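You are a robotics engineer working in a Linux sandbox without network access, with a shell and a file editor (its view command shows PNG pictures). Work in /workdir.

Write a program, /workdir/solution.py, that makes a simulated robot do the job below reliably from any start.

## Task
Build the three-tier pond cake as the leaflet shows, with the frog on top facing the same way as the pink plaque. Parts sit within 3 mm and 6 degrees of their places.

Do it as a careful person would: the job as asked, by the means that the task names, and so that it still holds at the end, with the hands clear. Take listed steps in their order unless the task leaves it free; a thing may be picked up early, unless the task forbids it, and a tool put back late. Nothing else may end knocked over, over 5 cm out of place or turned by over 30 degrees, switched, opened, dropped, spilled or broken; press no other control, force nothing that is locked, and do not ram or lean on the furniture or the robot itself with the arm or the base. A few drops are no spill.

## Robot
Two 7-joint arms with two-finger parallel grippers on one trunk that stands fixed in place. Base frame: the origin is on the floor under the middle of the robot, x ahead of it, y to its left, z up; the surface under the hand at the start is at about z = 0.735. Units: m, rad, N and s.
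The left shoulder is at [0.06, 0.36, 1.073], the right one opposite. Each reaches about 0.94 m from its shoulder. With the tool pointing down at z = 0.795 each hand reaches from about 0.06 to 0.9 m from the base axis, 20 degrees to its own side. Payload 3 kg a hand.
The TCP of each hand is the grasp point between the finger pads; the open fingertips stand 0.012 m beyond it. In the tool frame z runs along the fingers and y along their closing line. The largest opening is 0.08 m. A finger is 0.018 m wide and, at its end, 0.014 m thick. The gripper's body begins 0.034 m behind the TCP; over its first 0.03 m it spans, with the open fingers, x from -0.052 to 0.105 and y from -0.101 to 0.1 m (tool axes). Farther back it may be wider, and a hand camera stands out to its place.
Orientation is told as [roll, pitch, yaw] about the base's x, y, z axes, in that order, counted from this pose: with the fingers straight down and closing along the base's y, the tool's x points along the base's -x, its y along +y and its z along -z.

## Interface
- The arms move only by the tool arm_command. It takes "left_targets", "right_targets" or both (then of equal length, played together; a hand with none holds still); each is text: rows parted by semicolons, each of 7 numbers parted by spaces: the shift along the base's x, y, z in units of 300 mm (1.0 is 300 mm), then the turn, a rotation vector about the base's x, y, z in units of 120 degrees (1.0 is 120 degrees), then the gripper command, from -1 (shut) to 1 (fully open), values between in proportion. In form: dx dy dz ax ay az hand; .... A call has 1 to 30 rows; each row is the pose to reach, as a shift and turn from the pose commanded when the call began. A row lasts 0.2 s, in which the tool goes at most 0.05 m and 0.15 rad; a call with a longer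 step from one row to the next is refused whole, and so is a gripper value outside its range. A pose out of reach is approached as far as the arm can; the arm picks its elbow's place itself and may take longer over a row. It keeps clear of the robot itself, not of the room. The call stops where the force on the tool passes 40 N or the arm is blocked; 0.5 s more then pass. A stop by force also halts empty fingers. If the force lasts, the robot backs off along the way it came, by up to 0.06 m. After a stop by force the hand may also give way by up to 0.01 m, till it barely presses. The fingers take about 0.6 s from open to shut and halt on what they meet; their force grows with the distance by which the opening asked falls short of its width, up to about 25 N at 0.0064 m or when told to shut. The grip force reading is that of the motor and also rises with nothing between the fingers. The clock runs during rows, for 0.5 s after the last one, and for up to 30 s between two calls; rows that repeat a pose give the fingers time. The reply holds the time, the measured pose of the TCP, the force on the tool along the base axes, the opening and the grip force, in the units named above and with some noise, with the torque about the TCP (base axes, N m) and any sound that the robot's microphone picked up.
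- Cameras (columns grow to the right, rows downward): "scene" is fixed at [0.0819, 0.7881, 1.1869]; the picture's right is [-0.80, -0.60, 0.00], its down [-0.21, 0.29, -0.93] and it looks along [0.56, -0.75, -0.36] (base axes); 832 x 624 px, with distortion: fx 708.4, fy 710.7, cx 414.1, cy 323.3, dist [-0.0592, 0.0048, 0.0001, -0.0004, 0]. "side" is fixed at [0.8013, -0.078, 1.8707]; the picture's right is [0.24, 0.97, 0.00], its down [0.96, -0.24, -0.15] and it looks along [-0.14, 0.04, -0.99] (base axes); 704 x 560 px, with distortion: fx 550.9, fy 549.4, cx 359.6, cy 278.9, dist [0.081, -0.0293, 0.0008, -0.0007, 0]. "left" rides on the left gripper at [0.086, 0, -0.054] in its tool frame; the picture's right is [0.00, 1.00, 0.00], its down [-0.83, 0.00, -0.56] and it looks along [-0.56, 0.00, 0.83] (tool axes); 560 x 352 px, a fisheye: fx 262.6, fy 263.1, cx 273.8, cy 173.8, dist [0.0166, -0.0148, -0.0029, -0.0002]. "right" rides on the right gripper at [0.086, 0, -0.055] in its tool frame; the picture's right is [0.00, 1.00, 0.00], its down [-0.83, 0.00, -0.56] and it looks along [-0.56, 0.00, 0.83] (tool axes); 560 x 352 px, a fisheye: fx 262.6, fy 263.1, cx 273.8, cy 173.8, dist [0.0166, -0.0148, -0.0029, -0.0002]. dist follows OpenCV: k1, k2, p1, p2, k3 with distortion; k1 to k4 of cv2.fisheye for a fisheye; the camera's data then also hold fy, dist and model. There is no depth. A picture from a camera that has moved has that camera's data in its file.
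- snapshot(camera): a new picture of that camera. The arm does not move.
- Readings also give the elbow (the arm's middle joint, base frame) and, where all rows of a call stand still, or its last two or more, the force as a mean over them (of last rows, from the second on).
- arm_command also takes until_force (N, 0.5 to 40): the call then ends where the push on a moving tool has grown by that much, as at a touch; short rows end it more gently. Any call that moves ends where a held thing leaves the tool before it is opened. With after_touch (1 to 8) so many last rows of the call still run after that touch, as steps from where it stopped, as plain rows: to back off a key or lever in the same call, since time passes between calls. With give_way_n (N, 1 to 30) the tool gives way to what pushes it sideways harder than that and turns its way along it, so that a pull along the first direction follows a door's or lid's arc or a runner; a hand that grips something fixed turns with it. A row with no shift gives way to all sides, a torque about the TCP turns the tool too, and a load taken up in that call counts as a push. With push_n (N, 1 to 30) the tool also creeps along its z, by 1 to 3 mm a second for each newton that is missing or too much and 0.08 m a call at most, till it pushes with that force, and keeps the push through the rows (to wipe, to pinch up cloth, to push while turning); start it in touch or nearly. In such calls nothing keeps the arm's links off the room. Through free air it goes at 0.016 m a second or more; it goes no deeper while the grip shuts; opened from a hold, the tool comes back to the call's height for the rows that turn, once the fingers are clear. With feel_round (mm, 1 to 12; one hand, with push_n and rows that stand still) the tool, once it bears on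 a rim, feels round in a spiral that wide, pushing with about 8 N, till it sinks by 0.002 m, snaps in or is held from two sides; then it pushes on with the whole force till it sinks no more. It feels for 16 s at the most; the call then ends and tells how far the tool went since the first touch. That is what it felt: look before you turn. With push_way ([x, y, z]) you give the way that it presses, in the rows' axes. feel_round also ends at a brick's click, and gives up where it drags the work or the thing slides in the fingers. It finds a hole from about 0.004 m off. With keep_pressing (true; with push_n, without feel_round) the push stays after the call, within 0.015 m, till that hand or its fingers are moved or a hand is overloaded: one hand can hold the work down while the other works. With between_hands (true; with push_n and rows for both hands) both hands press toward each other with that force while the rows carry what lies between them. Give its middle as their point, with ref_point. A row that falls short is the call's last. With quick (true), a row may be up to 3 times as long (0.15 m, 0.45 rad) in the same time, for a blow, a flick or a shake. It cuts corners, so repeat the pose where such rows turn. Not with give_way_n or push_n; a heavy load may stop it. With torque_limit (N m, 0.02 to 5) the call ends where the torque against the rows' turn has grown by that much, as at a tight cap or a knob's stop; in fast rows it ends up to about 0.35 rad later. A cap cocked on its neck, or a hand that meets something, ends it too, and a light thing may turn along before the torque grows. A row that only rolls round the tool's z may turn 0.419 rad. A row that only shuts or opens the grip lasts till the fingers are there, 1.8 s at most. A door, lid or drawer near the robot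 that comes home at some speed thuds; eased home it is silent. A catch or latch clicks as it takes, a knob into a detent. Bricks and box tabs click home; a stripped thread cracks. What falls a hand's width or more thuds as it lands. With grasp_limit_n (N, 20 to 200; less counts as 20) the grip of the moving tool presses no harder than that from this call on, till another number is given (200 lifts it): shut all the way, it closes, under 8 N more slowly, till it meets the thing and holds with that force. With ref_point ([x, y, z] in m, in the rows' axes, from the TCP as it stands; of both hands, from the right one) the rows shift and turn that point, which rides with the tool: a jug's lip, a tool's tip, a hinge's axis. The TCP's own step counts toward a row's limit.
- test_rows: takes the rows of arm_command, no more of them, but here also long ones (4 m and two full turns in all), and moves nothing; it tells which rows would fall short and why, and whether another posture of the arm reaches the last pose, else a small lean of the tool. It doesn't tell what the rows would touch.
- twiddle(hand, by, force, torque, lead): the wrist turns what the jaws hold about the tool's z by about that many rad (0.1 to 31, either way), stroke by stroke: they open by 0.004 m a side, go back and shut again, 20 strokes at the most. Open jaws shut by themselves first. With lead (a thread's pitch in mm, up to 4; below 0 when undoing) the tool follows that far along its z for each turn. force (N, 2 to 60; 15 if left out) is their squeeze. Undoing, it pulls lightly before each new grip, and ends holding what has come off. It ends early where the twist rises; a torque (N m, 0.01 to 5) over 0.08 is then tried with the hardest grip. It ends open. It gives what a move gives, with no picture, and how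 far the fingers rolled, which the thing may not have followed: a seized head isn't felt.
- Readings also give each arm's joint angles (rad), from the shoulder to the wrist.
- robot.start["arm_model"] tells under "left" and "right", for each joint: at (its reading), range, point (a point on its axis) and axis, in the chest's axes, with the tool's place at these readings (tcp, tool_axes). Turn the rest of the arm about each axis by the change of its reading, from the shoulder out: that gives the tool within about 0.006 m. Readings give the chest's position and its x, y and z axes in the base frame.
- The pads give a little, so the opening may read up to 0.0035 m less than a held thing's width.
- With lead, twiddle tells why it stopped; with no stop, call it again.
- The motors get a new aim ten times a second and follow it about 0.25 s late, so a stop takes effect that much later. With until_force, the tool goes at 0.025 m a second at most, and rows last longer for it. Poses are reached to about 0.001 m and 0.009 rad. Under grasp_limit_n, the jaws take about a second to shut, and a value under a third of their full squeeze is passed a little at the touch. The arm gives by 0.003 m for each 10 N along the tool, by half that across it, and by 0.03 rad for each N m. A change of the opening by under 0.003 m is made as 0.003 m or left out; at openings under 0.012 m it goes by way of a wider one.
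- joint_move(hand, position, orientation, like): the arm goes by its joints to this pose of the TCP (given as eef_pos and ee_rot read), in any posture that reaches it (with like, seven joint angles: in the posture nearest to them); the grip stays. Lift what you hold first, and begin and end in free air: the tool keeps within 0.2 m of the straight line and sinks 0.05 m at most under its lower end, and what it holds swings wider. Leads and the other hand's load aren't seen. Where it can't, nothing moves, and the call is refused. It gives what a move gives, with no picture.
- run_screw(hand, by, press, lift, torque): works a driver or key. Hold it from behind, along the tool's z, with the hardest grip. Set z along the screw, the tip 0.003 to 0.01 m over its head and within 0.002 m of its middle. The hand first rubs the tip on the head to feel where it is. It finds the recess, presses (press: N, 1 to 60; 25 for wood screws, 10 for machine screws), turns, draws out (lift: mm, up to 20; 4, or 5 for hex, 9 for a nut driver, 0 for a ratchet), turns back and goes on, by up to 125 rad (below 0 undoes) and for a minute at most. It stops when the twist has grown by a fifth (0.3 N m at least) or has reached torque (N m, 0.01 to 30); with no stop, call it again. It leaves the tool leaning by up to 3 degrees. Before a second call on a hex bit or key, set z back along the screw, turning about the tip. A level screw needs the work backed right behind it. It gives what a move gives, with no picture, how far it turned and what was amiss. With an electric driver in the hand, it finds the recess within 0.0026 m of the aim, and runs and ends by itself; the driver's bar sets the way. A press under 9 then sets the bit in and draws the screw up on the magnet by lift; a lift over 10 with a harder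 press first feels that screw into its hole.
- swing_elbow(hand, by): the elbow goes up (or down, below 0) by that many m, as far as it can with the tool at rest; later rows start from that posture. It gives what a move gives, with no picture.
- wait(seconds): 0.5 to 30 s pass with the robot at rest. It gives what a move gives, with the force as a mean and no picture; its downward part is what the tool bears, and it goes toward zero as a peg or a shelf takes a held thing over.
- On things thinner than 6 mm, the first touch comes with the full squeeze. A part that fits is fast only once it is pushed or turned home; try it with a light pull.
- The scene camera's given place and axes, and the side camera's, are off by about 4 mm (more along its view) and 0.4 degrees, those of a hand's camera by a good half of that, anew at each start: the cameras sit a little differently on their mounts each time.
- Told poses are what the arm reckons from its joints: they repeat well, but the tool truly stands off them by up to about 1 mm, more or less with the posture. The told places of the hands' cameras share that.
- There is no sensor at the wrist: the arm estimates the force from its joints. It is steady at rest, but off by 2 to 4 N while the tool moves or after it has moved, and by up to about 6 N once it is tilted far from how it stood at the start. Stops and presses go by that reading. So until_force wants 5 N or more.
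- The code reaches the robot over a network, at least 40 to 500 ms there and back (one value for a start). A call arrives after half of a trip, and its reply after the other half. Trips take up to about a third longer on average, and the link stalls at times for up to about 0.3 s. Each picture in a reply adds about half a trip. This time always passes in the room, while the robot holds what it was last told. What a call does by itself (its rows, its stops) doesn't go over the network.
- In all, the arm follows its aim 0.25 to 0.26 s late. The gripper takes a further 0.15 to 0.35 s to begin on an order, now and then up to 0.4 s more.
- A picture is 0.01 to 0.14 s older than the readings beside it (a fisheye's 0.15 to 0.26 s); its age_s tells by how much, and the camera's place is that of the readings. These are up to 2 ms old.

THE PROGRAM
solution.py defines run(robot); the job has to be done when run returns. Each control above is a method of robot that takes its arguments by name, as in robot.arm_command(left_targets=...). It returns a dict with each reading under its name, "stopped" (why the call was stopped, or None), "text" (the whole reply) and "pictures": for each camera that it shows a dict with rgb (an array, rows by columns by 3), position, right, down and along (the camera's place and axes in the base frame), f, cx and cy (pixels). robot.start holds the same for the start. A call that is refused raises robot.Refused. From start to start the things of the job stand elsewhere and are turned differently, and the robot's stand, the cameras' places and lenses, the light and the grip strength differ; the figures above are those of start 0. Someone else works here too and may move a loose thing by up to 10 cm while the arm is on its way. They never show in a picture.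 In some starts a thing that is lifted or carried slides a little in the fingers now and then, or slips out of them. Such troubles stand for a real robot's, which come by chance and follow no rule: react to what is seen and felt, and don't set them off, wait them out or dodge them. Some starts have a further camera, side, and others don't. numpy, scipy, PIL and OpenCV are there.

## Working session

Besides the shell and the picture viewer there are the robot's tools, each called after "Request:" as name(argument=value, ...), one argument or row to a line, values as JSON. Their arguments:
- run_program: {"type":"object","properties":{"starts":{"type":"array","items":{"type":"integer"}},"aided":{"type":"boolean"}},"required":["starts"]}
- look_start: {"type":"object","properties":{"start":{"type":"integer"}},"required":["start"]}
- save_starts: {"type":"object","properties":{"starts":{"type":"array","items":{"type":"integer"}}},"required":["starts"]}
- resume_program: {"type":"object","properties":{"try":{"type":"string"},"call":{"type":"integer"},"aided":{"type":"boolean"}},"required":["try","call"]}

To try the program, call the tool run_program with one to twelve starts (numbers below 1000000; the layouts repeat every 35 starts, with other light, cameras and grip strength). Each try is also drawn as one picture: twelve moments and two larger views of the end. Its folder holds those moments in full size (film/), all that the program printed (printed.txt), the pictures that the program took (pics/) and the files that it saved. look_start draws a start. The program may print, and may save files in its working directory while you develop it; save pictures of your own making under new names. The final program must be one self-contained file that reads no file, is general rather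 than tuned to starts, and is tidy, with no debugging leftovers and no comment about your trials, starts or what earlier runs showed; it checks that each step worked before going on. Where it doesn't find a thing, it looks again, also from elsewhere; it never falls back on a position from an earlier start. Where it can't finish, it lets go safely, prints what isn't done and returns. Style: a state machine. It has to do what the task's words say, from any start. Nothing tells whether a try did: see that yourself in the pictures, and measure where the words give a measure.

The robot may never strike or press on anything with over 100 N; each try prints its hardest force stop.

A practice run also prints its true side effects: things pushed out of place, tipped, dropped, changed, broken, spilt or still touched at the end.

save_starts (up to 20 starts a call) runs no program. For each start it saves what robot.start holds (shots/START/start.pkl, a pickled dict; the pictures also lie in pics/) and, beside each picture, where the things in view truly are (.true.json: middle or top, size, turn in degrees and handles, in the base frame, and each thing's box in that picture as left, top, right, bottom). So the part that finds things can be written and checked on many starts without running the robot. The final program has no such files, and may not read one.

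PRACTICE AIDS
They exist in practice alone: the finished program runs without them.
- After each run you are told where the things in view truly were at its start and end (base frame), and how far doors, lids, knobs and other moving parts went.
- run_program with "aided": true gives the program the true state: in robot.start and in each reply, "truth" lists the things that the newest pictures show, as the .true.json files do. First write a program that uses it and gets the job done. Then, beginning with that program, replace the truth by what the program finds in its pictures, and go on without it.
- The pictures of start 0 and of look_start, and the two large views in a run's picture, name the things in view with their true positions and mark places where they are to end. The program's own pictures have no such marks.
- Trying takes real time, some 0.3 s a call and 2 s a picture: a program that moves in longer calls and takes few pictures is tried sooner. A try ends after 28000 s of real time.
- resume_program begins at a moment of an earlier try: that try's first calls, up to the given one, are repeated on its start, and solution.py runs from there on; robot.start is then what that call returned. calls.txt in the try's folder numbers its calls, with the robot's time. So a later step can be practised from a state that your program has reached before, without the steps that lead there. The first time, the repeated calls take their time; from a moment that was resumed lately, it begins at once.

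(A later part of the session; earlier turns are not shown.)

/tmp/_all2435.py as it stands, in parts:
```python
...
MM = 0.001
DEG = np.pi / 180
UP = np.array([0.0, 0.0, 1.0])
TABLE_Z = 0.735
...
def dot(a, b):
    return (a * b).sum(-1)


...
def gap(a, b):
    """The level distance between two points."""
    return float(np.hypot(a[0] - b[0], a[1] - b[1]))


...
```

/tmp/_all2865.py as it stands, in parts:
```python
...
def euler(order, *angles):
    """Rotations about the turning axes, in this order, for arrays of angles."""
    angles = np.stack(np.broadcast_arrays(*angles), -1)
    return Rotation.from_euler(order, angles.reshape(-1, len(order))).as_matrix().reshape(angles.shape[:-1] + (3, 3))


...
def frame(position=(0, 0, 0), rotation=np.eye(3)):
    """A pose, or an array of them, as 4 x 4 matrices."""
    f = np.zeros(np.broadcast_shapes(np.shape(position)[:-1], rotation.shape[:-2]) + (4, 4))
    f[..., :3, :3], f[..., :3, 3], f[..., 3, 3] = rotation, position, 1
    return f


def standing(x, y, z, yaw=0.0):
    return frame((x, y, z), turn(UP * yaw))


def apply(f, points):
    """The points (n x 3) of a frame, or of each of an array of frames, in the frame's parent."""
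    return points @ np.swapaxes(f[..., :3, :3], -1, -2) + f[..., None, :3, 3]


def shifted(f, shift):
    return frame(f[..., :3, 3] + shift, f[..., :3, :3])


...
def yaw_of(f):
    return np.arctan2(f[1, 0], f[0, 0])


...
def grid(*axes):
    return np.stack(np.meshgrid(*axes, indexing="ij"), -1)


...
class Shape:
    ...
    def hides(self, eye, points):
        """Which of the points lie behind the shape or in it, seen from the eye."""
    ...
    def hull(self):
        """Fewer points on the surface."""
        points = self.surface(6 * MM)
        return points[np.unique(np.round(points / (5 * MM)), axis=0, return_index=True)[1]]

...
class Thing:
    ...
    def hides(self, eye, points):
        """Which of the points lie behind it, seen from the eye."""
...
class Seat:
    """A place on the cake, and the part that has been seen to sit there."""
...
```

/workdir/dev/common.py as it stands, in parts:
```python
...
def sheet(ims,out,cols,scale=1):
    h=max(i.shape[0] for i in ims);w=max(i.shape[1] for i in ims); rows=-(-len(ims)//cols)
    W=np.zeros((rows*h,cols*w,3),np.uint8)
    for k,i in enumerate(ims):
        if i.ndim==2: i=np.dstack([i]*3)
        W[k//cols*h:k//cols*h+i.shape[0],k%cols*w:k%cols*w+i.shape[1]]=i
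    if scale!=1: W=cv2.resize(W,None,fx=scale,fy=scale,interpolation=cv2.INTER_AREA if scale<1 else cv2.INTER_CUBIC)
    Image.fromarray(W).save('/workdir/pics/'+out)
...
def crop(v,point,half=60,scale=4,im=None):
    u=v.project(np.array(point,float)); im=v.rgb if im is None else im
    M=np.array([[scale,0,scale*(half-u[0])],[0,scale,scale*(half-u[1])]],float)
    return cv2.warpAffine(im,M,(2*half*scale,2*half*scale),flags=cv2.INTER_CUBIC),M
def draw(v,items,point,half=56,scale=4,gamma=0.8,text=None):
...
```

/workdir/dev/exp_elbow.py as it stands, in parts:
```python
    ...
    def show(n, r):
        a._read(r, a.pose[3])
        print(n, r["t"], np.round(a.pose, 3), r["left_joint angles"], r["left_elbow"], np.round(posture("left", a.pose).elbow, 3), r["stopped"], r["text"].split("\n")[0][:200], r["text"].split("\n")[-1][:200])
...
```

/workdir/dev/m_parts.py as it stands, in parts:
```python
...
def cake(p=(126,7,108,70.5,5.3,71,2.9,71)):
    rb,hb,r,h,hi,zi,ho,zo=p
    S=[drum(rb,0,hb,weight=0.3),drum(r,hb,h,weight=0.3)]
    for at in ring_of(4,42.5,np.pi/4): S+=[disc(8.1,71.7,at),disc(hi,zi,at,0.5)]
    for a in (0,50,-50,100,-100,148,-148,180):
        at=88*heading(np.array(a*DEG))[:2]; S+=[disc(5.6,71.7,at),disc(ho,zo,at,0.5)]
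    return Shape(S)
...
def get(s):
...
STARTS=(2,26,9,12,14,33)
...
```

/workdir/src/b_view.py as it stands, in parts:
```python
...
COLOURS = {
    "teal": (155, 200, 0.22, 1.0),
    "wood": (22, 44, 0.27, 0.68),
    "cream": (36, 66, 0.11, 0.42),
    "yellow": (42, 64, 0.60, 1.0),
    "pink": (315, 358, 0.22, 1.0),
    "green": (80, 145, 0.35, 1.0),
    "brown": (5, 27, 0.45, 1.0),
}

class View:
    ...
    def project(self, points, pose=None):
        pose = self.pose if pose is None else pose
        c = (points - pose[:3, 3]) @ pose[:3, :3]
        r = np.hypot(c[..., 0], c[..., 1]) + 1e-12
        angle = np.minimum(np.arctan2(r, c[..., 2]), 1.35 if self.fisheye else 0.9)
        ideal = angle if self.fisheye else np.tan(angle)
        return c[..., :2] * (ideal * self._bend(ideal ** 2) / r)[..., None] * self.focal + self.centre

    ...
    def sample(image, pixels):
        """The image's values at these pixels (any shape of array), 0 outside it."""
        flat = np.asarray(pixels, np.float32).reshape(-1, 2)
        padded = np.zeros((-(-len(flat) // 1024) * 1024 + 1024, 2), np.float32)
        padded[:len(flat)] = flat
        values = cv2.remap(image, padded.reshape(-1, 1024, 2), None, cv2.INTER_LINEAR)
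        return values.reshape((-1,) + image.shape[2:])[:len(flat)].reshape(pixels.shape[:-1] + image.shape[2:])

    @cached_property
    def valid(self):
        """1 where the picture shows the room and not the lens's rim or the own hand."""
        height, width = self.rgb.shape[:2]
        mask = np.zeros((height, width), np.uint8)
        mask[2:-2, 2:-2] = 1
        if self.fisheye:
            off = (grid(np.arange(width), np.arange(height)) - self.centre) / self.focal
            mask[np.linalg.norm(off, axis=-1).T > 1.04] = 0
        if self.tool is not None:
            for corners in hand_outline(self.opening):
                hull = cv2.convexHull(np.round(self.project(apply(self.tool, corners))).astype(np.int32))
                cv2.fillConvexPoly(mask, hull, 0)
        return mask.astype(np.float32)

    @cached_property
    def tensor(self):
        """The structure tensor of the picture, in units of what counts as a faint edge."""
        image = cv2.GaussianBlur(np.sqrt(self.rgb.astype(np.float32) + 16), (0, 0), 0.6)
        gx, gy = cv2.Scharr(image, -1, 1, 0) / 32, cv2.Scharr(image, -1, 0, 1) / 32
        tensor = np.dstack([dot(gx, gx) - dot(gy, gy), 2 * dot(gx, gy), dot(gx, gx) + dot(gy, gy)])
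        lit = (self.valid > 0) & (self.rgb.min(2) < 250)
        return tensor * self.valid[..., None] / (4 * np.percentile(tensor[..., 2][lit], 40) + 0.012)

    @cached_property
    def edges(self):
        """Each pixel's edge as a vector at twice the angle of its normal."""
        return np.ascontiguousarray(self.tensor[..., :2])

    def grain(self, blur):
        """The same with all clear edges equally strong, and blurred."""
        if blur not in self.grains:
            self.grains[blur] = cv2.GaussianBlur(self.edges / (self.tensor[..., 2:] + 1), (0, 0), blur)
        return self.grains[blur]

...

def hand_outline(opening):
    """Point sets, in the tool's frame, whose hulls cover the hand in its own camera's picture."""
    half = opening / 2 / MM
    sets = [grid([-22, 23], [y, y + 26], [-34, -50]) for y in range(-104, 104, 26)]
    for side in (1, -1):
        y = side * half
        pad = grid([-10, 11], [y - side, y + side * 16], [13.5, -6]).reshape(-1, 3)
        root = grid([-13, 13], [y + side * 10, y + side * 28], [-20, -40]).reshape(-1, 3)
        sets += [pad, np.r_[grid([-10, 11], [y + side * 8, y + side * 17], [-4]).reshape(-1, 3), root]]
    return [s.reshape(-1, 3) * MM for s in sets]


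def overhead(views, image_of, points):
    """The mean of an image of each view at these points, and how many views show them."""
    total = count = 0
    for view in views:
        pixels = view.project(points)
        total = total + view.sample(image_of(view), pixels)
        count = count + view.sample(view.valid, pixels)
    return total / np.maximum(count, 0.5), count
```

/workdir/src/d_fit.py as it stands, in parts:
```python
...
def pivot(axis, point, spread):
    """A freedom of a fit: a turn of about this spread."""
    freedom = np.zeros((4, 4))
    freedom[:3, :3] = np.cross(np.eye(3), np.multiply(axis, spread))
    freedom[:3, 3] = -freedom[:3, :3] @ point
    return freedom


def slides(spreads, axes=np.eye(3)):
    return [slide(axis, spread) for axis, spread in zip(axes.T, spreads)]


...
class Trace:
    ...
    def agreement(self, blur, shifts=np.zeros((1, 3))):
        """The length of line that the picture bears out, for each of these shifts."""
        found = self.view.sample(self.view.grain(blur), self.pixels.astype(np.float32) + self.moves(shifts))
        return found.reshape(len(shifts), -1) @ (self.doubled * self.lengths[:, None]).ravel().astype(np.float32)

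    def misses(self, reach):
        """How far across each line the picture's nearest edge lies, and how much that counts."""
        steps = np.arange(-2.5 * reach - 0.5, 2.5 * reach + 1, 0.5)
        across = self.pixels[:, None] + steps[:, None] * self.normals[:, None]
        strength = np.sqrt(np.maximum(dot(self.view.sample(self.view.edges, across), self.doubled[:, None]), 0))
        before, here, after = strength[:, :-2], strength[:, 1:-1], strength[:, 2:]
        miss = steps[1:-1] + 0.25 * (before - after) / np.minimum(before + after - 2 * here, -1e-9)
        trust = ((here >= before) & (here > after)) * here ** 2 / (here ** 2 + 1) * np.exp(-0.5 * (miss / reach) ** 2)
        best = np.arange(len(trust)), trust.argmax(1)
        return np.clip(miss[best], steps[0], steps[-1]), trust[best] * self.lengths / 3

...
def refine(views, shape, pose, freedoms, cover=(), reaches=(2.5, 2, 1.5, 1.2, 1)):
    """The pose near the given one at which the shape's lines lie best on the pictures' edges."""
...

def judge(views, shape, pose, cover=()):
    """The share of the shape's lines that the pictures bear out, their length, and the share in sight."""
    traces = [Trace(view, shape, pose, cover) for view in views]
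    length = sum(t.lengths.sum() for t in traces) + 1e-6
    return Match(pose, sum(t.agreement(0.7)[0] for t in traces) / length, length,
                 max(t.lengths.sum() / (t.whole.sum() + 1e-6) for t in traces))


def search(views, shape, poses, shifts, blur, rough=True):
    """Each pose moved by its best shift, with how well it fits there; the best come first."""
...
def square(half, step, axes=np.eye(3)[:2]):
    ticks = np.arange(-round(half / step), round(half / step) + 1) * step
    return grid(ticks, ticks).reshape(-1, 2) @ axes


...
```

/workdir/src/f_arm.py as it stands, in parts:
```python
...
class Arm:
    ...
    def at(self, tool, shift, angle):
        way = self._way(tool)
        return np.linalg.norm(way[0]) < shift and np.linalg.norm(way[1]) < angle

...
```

View /workdir/pics/o.png

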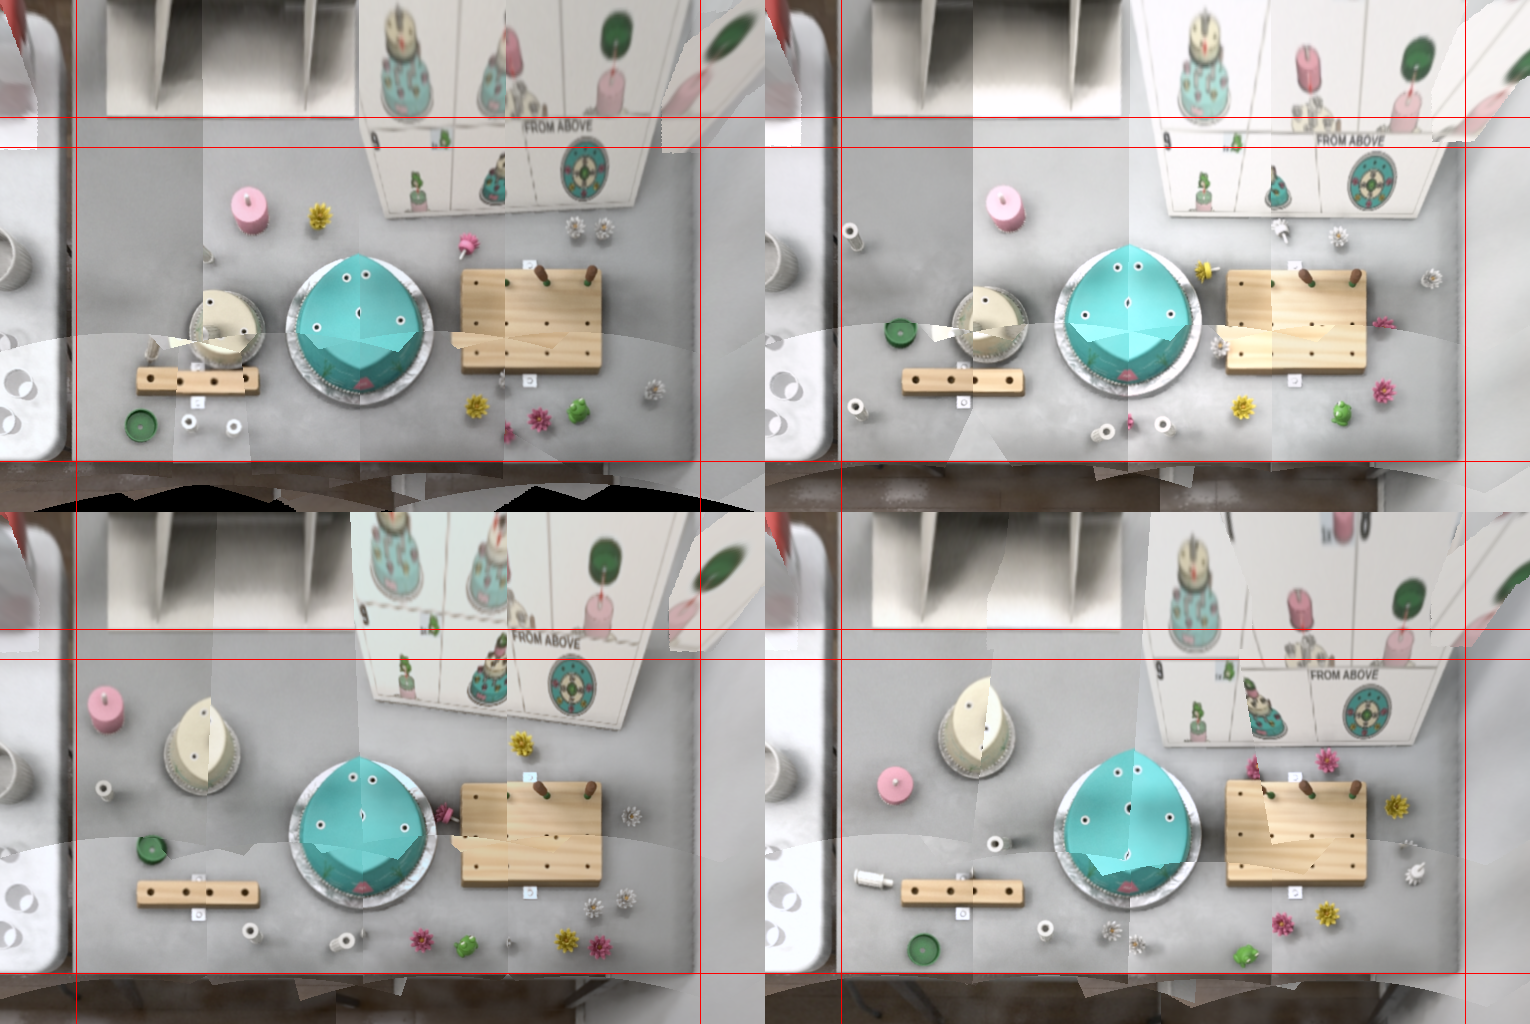

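```bash
cd /workdir; python - <<'E'
p='src/b_view.py'; s=open(p).read()
s=s.replace('''    "wood": (22, 44, 0.27, 0.68),
    "cream": (36, 66, 0.11, 0.42),
    "yellow": (42, 64, 0.60, 1.0),
    "pink": (315, 358, 0.22, 1.0),
    "green": (80, 145, 0.35, 1.0),
    "brown": (5, 27, 0.45, 1.0),
''','''    "white": (0, 360, 0.0, 0.33),
    "yellow": (42, 66, 0.55, 1.0),
    "pink": (310, 360, 0.18, 1.0),
    "green": (75, 150, 0.25, 1.0),
    "brown": (3, 30, 0.45, 1.0),
''')
a=s.index("    @cached_property\n    def balanced"); b=s.index("def hand_outline")
s=s[:a]+'''    @cached_property
    def busy(self):
        """How strongly edges of several directions meet round each pixel."""
        spread = cv2.GaussianBlur(self.tensor / (self.tensor[..., 2:] + 3), (0, 0), 4)
        return spread[..., 2] - np.hypot(spread[..., 0], spread[..., 1])

    @cached_property
    def colours(self):
        """A mask for each colour, with the picture's commonest pale tint taken for grey."""
        image = cv2.GaussianBlur(self.rgb.astype(np.float32) / 255, (0, 0), 0.7)
        lit = (image.min(2) > 0.15) & (image.max(2) < 0.96) & (self.valid > 0)
        tints = np.log(image[lit][:, ::2] / image[lit][:, 1:2])
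        counts, reds, blues = np.histogram2d(*tints.T, 40, [[-0.2, 0.3], [-0.3, 0.2]])
        red, blue = np.unravel_index(ndimage.gaussian_filter(counts, 1.5).argmax(), counts.shape)
        image /= np.exp([reds[red:red + 2].mean(), 0, blues[blue:blue + 2].mean()])
        hue, saturation, value = cv2.split(cv2.cvtColor(image, cv2.COLOR_RGB2HSV))
        return {name: (hue >= first) & (hue <= last) & (saturation >= least) & (saturation <= most) & (value > 0.06)
                for name, (first, last, least, most) in COLOURS.items()}

    def colour(self, name):
        return self.colours[name] * self.valid

    def shows(self, points):
        return self.sample(self.valid, self.project(points)) > 0.9


'''+s[b:]
s=s.replace('''        lit = (self.valid > 0) & (self.rgb.min(2) < 250)
        return tensor * self.valid[..., None] / (4 * np.percentile(tensor[..., 2][lit], 40) + 0.012)

    @cached_property
    def edges(self):
        """Each pixel's edge as a vector at twice the angle of its normal."""
        return np.ascontiguousarray(self.tensor[..., :2])

    def grain(self, blur):
        """The same with all clear edges equally strong, and blurred."""
        if blur not in self.grains:
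            self.grains[blur] = cv2.GaussianBlur(self.edges / (self.tensor[..., 2:] + 1), (0, 0), blur)
''','''        lit = (self.valid > 0) & (self.rgb.min(2) < 250)
        return tensor * self.valid[..., None] / (4 * np.percentile(tensor[..., 2][lit], 40) + 0.012)

    def grain(self, blur):
        """Each pixel's edge as a vector at twice the angle of its normal; all clear edges are equally strong."""
        if blur not in self.grains:
            self.grains[blur] = cv2.GaussianBlur(self.tensor[..., :2] / (self.tensor[..., 2:] + 1), (0, 0), blur)
''')
a=s.index("def overhead")
s=s[:a].rstrip()+"\n"
open(p,'w').write(s)
p='src/d_fit.py'; s=open(p).read()
s=s.replace("dot(self.view.sample(self.view.edges, across), self.doubled[:, None])","dot(self.view.sample(self.view.tensor, across)[..., :2], self.doubled[:, None])")
open(p,'w').write(s)
E
cat > src/g_world.py <<'E'


# ---------------------------------------------------------------- what stands where

CELL = 2 * MM
MAP_CORNER, MAP_SIZE = np.array([0.1, -0.8]), (560, 800)

# The table's top and the furniture round it, as seen from the racks, which are screwed to the table.
TABLE_X, TABLE_Y = (-0.235, 0.335), (-0.28, 0.77)
WALL_HEIGHT, SHELF_HEIGHT, TROLLEY_HEIGHT = 3.0, 0.29, 0.1
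TALLEST_PART = 0.11


class Terrain:
    """How high things stand over each spot."""

    def __init__(self, heights, things=()):
        self.spread = {0: heights.copy()}
        for thing in things:
            points = apply(thing.pose, thing.kind.shape.skin)
            np.maximum.at(self.spread[0], self._cells(points), points[:, 2].astype(np.float32))

    @staticmethod
    def _cells(points):
        return tuple(np.clip(((points[..., k] - MAP_CORNER[k]) / CELL).astype(int), 0, MAP_SIZE[k] - 1) for k in (0, 1))

    def with_things(self, things):
        return Terrain(self.spread[0], things)

    def top(self, points, radius=CELL):
        """The greatest height within the radius of each point."""
        steps = int(np.ceil(radius / CELL))
        if steps not in self.spread:
            squares = int(np.ceil(steps * 0.41))
            wider = cv2.dilate(self.spread[0], None, iterations=squares)
            self.spread[steps] = cv2.dilate(wider, cv2.getStructuringElement(cv2.MORPH_CROSS, (3, 3)),
                                            iterations=steps - squares)
        return self.spread[steps][self._cells(points)]


def map_points(stride=1):
    x, y = ((np.arange(0, size, stride) + 0.5) * CELL + corner for size, corner in zip(MAP_SIZE, MAP_CORNER))
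    return grid(x, y, [TABLE_Z])[:, :, 0]


def peaks(heat, points, apart, least):
    """The points at the heat's peaks, the highest first."""
    heat = heat.copy()
    while heat.max() > least:
        point = points.reshape(-1, 3)[heat.argmax()]
        heat[np.linalg.norm(points[..., :2] - point[:2], axis=-1) < apart] = 0
        yield point


def resting_freedoms(thing, spread=3 * MM):
    """How a thing that rests on a level surface may differ from its pose."""
    turns = [pivot(axis, thing.middle, 8 * DEG) for axis in (UP, thing.pose[:3, 2])[:1 + thing.lying]]
    return slides([spread, spread, 0.02 * MM]) + turns


def spins(kind, step):
    return np.arange(0, kind.repeat - 1e-6, step) if kind.repeat else np.zeros(1)


def resting_poses(kind, point):
    """The ways in which a part can rest on a level surface with its middle over this point."""
    middle = np.mean(kind.body)
    ways = [(0, middle, [0]), (90, kind.width / 2, np.arange(0, 360, 20)), (180, kind.body[1] - middle, [0])]
    turns = spins(kind, 30 * DEG) if kind.keyed else spins(kind, 12 * DEG)[:3]
    for lean, height, yaws in ways[:3 if kind.topples else 1]:
        for yaw, spin in itertools.product(yaws, turns[::1 if len(yaws) == 1 else 2]):
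            axes = euler("ZYZ", yaw * DEG, lean * DEG, spin)
            yield frame(point + UP * height - axes[:, 2] * middle, axes)


def best_spin(views, kind, pose, shifts):
    """The pose turned about its own axis, and shifted, to where it fits best."""
    turned = [pose @ standing(0, 0, 0, spin) for spin in spins(kind, 9 * DEG)]
    return search(views, kind.shape, turned, shifts, 1.0)[0][1]


def colour_share(views, thing, cover):
    """How much of what the views show of a thing has its colour."""
    found = []
    for view in views:
        points = apply(thing.pose, thing.kind.shape.hull)
        seen = view.shows(points)
        for other in cover:
            seen &= ~other.hides(view.eye, points)
        found.append(view.sample(view.colour(thing.kind.colour), view.project(points[seen])))
    found = np.concatenate(found)
    return found.sum() / (len(found) + 1e-6)


def nearest_views(views, point, count):
    return sorted((view for view in views if view.shows(point)), key=lambda view: np.linalg.norm(view.eye - point))[:count]


def find_fixture(views, kind, around, yaws, reach):
    """A large thing whose foot is within this reach of a point; None where the views don't show it."""
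    poses = [standing(*(around + shift)[:2], TABLE_Z, yaw) for shift in square(reach, 0.05) for yaw in yaws]
    matches = []
    for _, pose in search(views, kind.shape, poses, square(0.025, 0.004), 2.0, rough=False)[:3]:
        pose = refine(views, kind.shape, pose, resting_freedoms(Thing(kind, pose), 0.005), reaches=(5, 4, 3, 2, 1.5, 1))
        matches.append(judge(views, kind.shape, pose, blur=2.0))
    best = max(matches, key=lambda match: match.quality)
    return Thing(kind, best.pose) if best.quality > kind.least / 2 else None


def find_cake(views):
    """The large cake; the pattern of its holes tells where its front, with the plaque, is."""
    points = map_points(4) + UP * 0.07
    teal = sum(view.sample(view.colour(CAKE.colour), view.project(points)) for view in views)
    teal = ndimage.uniform_filter(teal, 19)
    return find_fixture(views, CAKE, points.reshape(-1, 3)[teal.argmax()], np.arange(0, 360, 5) * DEG, 0)


class World:
    """What the pictures have shown so far."""

    def __init__(self, cake, racks, leaflet):
        self.cake, self.racks, self.leaflet = cake, racks, leaflet
        self.parts = []
        self.seats = [Seat(step, kind, carrier, standing(x * MM, y * MM, foot * MM))
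                      for step, kind, carrier, places, foot in STEPS for x, y in places]
        x, y = self.on_table(map_points())
        self.furniture = Terrain(np.float32(TABLE_Z + np.select(
            [y < TABLE_Y[0], x > TABLE_X[1], y > TABLE_Y[1] + 0.03], [WALL_HEIGHT, SHELF_HEIGHT, TROLLEY_HEIGHT])))

    def on_table(self, points):
        return np.moveaxis(apply(np.linalg.inv(self.racks.pose), points)[..., :2], -1, 0)

    def over_table(self, points, margin):
        x, y = self.on_table(points)
        return (x > TABLE_X[0] + margin) & (x < TABLE_X[1] - margin) & (y > TABLE_Y[0] + margin) & (y < TABLE_Y[1] - margin)

    def things(self, but=()):
        return [thing for thing in [self.cake, self.racks, self.leaflet] + self.parts if thing not in but]

    def terrain(self, but=()):
        return self.furniture.with_things(self.things(but))

    def terrain_unseen(self):
        """The terrain if a part may stand anywhere."""
        return Terrain(np.maximum(self.terrain().spread[0], TABLE_Z + TALLEST_PART))

    def loose(self, kind):
        seated = [seat.part for seat in self.seats]
        return [part for part in self.parts if part.kind is kind and part not in seated]

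    def missing(self, kind):
        return sum(seat.kind is kind for seat in self.seats) - sum(part.kind is kind for part in self.parts)

    def seat_pose(self, seat):
        return self.cake.pose @ seat.place

    def carrier(self, seat):
        return next(thing for thing in self.things() if thing.kind is seat.carrier)

    def forget(self, part):
        self.parts.remove(part)
        for seat in self.seats:
            if seat.part is part:
                seat.part = None

    def confirm(self, views, part, reach, also=()):
        """Where the views show a part that should be within this reach of its known pose; else None."""
        kind, cover = part.kind, self.things(but=[part]) + list(also)
        nearby = [shifted(part.pose, shift) for shift in square(reach, reach)] if reach > 0.02 else [part.pose]
        pose = search(views, kind.shape, nearby, square(min(reach, 0.02), 1.5 * MM), 1.5, rough=False)[0][1]
        pose = best_spin(views, kind, pose, square(2 * MM, 1 * MM))
        pose = refine(views, kind.shape, pose, resting_freedoms(Thing(kind, pose)), cover)
        match = judge(views, kind.shape, pose, cover)
        return match if match.quality > kind.least and match.shown > 0.25 else None

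    def scan(self, views, kinds):
        """Adds the parts of these kinds that are missing and that the views show."""
        for kind in kinds:
            if self.missing(kind):
                for _, part in sorted(self._sightings(views, kind), key=lambda item: -item[0]):
                    if self.missing(kind) and not any(overlap(part, other) for other in self.parts):
                        self.parts.append(part)

    def _spots(self, views, kind, floor):
        """The places on the floor where the views show something of a part's colour that nothing known explains."""
        points = map_points(2)
        points[..., 2] = floor.top(points)
        lifted = points + UP * (np.mean(kind.body) if kind is MIDDLE_TIER else min(np.mean(kind.body), 0.03))
        total, weights = 0, 1e-3
        for view in views:
            free = view.valid.copy()
            for thing in [self.leaflet] + self.parts:
                pixels = view.project(apply(thing.pose, thing.kind.shape.hull))
                cv2.fillConvexPoly(free, cv2.convexHull(np.round(pixels).astype(np.int32)), 0)
            cue = view.colour(kind.colour) * free * (3 * view.busy if kind.colour == "white" else 1)
            pixels = view.project(lifted)
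            weight = view.sample(free, pixels) * (0.25 / np.linalg.norm(lifted - view.eye, axis=-1)) ** 4
            total, weights = total + weight * view.sample(cue, pixels), weights + weight
        heat = ndimage.gaussian_filter(total / (weights + 0.05), max(kind.width, 0.02) / (10 * CELL))
        heat *= self.over_table(points, 0) & (points[..., 2] < TABLE_Z + 0.2)
        return list(itertools.islice(peaks(heat, points, 0.022, 0.06), 45 if kind.colour == "white" else 12))

    def _sightings(self, views, kind):
        """Parts of a kind that the views show, with the quality of each."""
        floor = self.furniture.with_things([self.racks, self.cake] + [s.part for s in self.seats if s.step == 5 and s.part])
        holes = apply(self.racks.pose, np.c_[np.r_[RACK_HOLES, PILLAR_RACK_HOLES], np.full(16, RACK_HEIGHT)] * MM)
        cover, shape = self.things(), kind.shape
        for spot in self._spots(views, kind, floor):
            near = nearest_views(views, spot + UP * 0.02, 3)
            if not near:
                continue
            shifts = square(0.012 + kind.width / 4, 2.5 * MM)
            poses = [pose for z in {TABLE_Z, round(float(spot[2]), 3)} for pose in resting_poses(kind, np.r_[spot[:2], z])]
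            found = search(near[:2], shape, poses, shifts, 1.5)[:4]
            found += [(1, frame(hole - UP * kind.pin)) for hole in holes if gap(hole, spot) < 0.04 and kind.body[0] == 0.015
                      or gap(hole, spot) < 0.04 and kind is BULRUSH]
            matches = []
            for score, pose in found:
                if score > kind.least / 4:
                    pose = best_spin(near, kind, pose, square(2 * MM, 1 * MM))
                    pose = refine(near, shape, pose, resting_freedoms(Thing(kind, pose)), cover)
                    part = Thing(kind, pose)
                    if rests_on(floor, part) and colour_share(near, part, cover) > 0.4:
                        matches.append(judge(near, shape, pose, cover))
            best = max((m for m in matches if m.shown > 0.3), key=lambda match: match.quality, default=None)
            if best and best.quality > kind.least:
                yield best.quality, Thing(kind, best.pose)


def rests_on(floor, part):
    """Whether the part neither floats over the floor nor is sunk in it by more than its pin."""
    points = apply(part.pose, part.kind.shape.hull)
    over = points[:, 2] - floor.top(points)
    return over.min() < 5 * MM and np.mean(over < -4 * MM) < 0.15


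def overlap(part, other):
    """Whether the two would take up the same room."""
    middle, radius = part.kind.shape.ball
    points = apply(other.pose, other.kind.shape.hull)
    return np.linalg.norm(points - apply(part.pose, middle[None]), axis=1).min() < 0.45 * min(radius, part.kind.width)


PARTS = (MIDDLE_TIER, SMALL_TIER, LILY_PAD, FROG, BULRUSH, PINK_LILY, YELLOW_LILY, PILLAR, WHITE_LILY)
E
python - <<'E'
p='/workdir/src/d_fit.py'; s=open(p).read()
s=s.replace("def judge(views, shape, pose, cover=()):","def judge(views, shape, pose, cover=(), blur=0.7):").replace("t.agreement(0.7)[0]","t.agreement(blur)[0]")
open(p,'w').write(s)
E
cat > dev/t_scan.py <<'E'
from m_parts import *
NAME={'cake pillar':PILLAR,'lily pad':LILY_PAD,'middle cake tier':MIDDLE_TIER,'pink sugar lily':PINK_LILY,'small cake tier':SMALL_TIER,'sugar frog':FROG,'white sugar lily':WHITE_LILY,'yellow sugar lily':YELLOW_LILY}
for s in [int(a) for a in sys.argv[1:]] or STARTS:
    V,L,fit,pose,M=get(s)
    ov=[v for v in V if v.tag[0]=='overview']
    for v in ov: v.pose=v.told
    t=time.time(); cake=find_cake(ov); t1=time.time()
    racks=find_fixture(ov,RACKS,cake.pose[:3,3]+[0,-0.285,0],[0],0.05); t2=time.time()
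    leaf=find_fixture(ov,LEAFLET,racks.pose[:3,3]+[0.19,0.03,0],np.arange(-20,21,4)*DEG,0.05); t3=time.time()
    print(s,'times',t1-t,t2-t1,t3-t2,(cake.pose-pose)[:2,3]*1000,[(np.r_[x.pose[:2,3]*1000,yaw_of(x.pose)/DEG],round(judge(ov,x.kind.shape,x.pose,blur=2.0).quality,2)) for x in(cake,racks,leaf)])
    cake.pose=fit
    W=World(cake,racks,leaf)
    vs=[v for v in V if v.tag[0] in('survey',)]
    T=[]
    for v in V:
        if v.tag[0] in('survey','overview','calib'):
            for t in v.truth:
                if t['name'] in NAME and not any(gap(t['centre'],u['centre'])<0.003 for u in T): T.append(t)
    for kind in PARTS:
        t0=time.time(); S=sorted(W._sightings(vs,kind),key=lambda i:-i[0]); out=[]
        for q,p in S:
            if any(overlap(p,o) for o in W.parts): continue
            ok=W.missing(kind)>0
            if ok: W.parts.append(p)
            c=apply(p.pose,np.array([[0,0,p.kind.shape.hull[:,2].max()/2]]))[0]
            tt=min([t for t in T if NAME[t['name']] is kind],key=lambda t:gap(t['centre'],c),default=None)
            out.append(f"{'+' if ok else '-'}{q:.2f}/{np.degrees(np.arccos(np.clip(p.pose[2,2],-1,1))):.0f}"+(f"({gap(tt['centre'],c)*1000:.0f}mm,{tt['tilt']})" if tt else ''))
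        print('  ',kind.name,'MISSING' if W.missing(kind) else '',f'{time.time()-t0:.1f}s',' '.join(out))
E
cd dev; python t_scan.py 2 26
```

```text
2 times 1.1345078945159912 0.2477278709411621 0.25572872161865234 [-1.1 -1.1] [(array([ 567.9,   23.9, -177.8]), np.float64(0.36)), (array([ 579.8, -265.5,   -0.6]), np.float64(0.5)), (array([ 766.9, -227.3,    2.7]), np.float64(0.55))]
   middle tier  4.8s +0.49/0(2mm,0)
   small tier  2.2s +0.66/0(0mm,0)
   lily pad  1.6s +0.79/180(1mm,0)
   frog  3.3s +0.35/0(2mm,0)
   bulrush  2.5s +0.69/0 +0.64/0 +0.62/0
   pink lily MISSING 5.7s 
   yellow lily MISSING 3.7s 
   pillar  9.7s +0.65/0(2mm,0) +0.63/90(627mm,0) +0.58/0(1mm,0) +0.58/0(1mm,0) -0.57/0(1mm,0) -0.56/0(1mm,0) -0.56/0(1mm,0) -0.53/0(0mm,0) -0.53/0(0mm,0) -0.37/90(505mm,0)
   white lily  24.5s +0.18/90(28mm,0) +0.18/90(29mm,0) +0.18/180(599mm,0) +0.18/90(20mm,0) -0.17/90(122mm,0) -0.17/90(391mm,0) -0.17/90(90mm,0) -0.16/90(108mm,0) -0.15/90(165mm,0) -0.15/90(28mm,0) -0.15/90(34mm,0) -0.15/90(16mm,0) -0.15/90(557mm,0) -0.14/0(25mm,0)
26 times 1.1985361576080322 0.23920607566833496 0.2618396282196045 [-10.4  -1.9] [(array([724.6,  18.1, 169.2]), np.float64(0.32)), (array([ 732.8, -265.5,   -0. ]), np.float64(0.52)), (array([ 892.7, -255.1,    0.1]), np.float64(0.5))]
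   middle tier  5.1s +0.47/0(1mm,0)
   small tier  2.3s +0.67/0(2mm,0)
   lily pad  1.8s +0.84/180(1mm,0) -0.49/180(548mm,0) -0.49/180(549mm,0) -0.48/180(549mm,0)
   frog  4.2s +0.43/0(1mm,0)
   bulrush  2.5s +0.59/0 +0.57/0 +0.56/0
   pink lily MISSING 6.3s 
   yellow lily MISSING 3.5s 
   pillar  9.2s +0.55/0(1mm,0) +0.55/0(1mm,0) +0.55/0(1mm,0) +0.47/0(1mm,0) -0.45/90(1mm,90) -0.45/90(1mm,90) -0.35/90(177mm,0)
   white lily  21.8s +0.29/180(5mm,180) +0.26/90(435mm,0) +0.22/90(146mm,180) +0.19/90(26mm,180) -0.19/90(243mm,180) -0.18/90(364mm,0) -0.18/90(177mm,0) -0.16/90(3mm,0) -0.16/90(148mm,0) -0.15/90(242mm,180) -0.15/90(253mm,180) -0.15/90(38mm,0)
```

```bash
cd /workdir/dev; cat > t_dbg.py <<'E'
from m_parts import *
NAME={'cake pillar':PILLAR,'lily pad':LILY_PAD,'middle cake tier':MIDDLE_TIER,'pink sugar lily':PINK_LILY,'small cake tier':SMALL_TIER,'sugar frog':FROG,'white sugar lily':WHITE_LILY,'yellow sugar lily':YELLOW_LILY}
s=int(sys.argv[1]); V,L,fit,pose,M=get(s)
vs=[v for v in V if v.tag[0] in('survey',)]
T=[]
for v in V:
    if v.tag[0] in('survey','overview','calib'):
        for t in v.truth:
            if t['name'] in NAME and not any(gap(t['centre'],u['centre'])<0.003 for u in T): T.append(t)
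ims=[]
for t in T:
    kind=NAME[t['name']]
    if 'lily' not in kind.name or 'pad' in kind.name or t['tilt']>5: continue
    near=nearest_views(vs,np.array(t['centre']),3)
    p=standing(*t['centre'][:2],0.735,(t['yaw']-72)*DEG)
    p2=best_spin(near,kind,p,square(2*MM,1*MM)); p3=refine(near,kind.shape,p2,resting_freedoms(Thing(kind,p2)))
    print(kind.name,[round(judge(near,kind.shape,q).quality,2) for q in (p,p2,p3)],[round(judge([v],kind.shape,p3).quality,2) for v in near],[round(np.linalg.norm(v.eye-p[:3,3]),2) for v in near],round(colour_share(near,Thing(kind,p3),[]),2))
    ims+=[draw(v,[(kind.shape,p3)],p[:3,3]+[0,0,0.02],28,5) for v in near[:1]]+[crop(near[0],p[:3,3]+[0,0,0.02],28,5)[0]]
sheet(ims,'o.png',6,0.9)
E
python t_dbg.py 2
```

```text
white lily [np.float64(0.01), np.float64(0.05), np.float64(0.05)] [np.float64(0.12), np.float64(-0.03)] [np.float64(0.32), np.float64(0.46)] 0.97
pink lily [np.float64(0.21), np.float64(0.21), np.float64(0.21)] [np.float64(0.22), np.float64(0.19)] [np.float64(0.28), np.float64(0.33)] 0.94
yellow lily [np.float64(0.19), np.float64(0.19), np.float64(0.2)] [np.float64(0.24), np.float64(0.2), np.float64(0.14)] [np.float64(0.29), np.float64(0.33), np.float64(0.43)] 0.79
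white lily [np.float64(-0.02), np.float64(0.03), np.float64(0.03)] [np.float64(0.13), np.float64(-0.0), np.float64(-0.1)] [np.float64(0.31), np.float64(0.39), np.float64(0.47)] 0.99
yellow lily [np.float64(0.06), np.float64(0.04), np.float64(0.05)] [np.float64(0.07), np.float64(0.07), np.float64(-0.02)] [np.float64(0.32), np.float64(0.38), np.float64(0.45)] 0.74
white lily [np.float64(0.11), np.float64(0.12), np.float64(0.13)] [np.float64(0.25), np.float64(0.04), np.float64(0.08)] [np.float64(0.32), np.float64(0.32), np.float64(0.48)] 0.97
pink lily [np.float64(0.16), np.float64(0.18), np.float64(0.18)] [np.float64(0.18), np.float64(0.2), np.float64(0.13)] [np.float64(0.29), np.float64(0.3), np.float64(0.47)] 0.93
```

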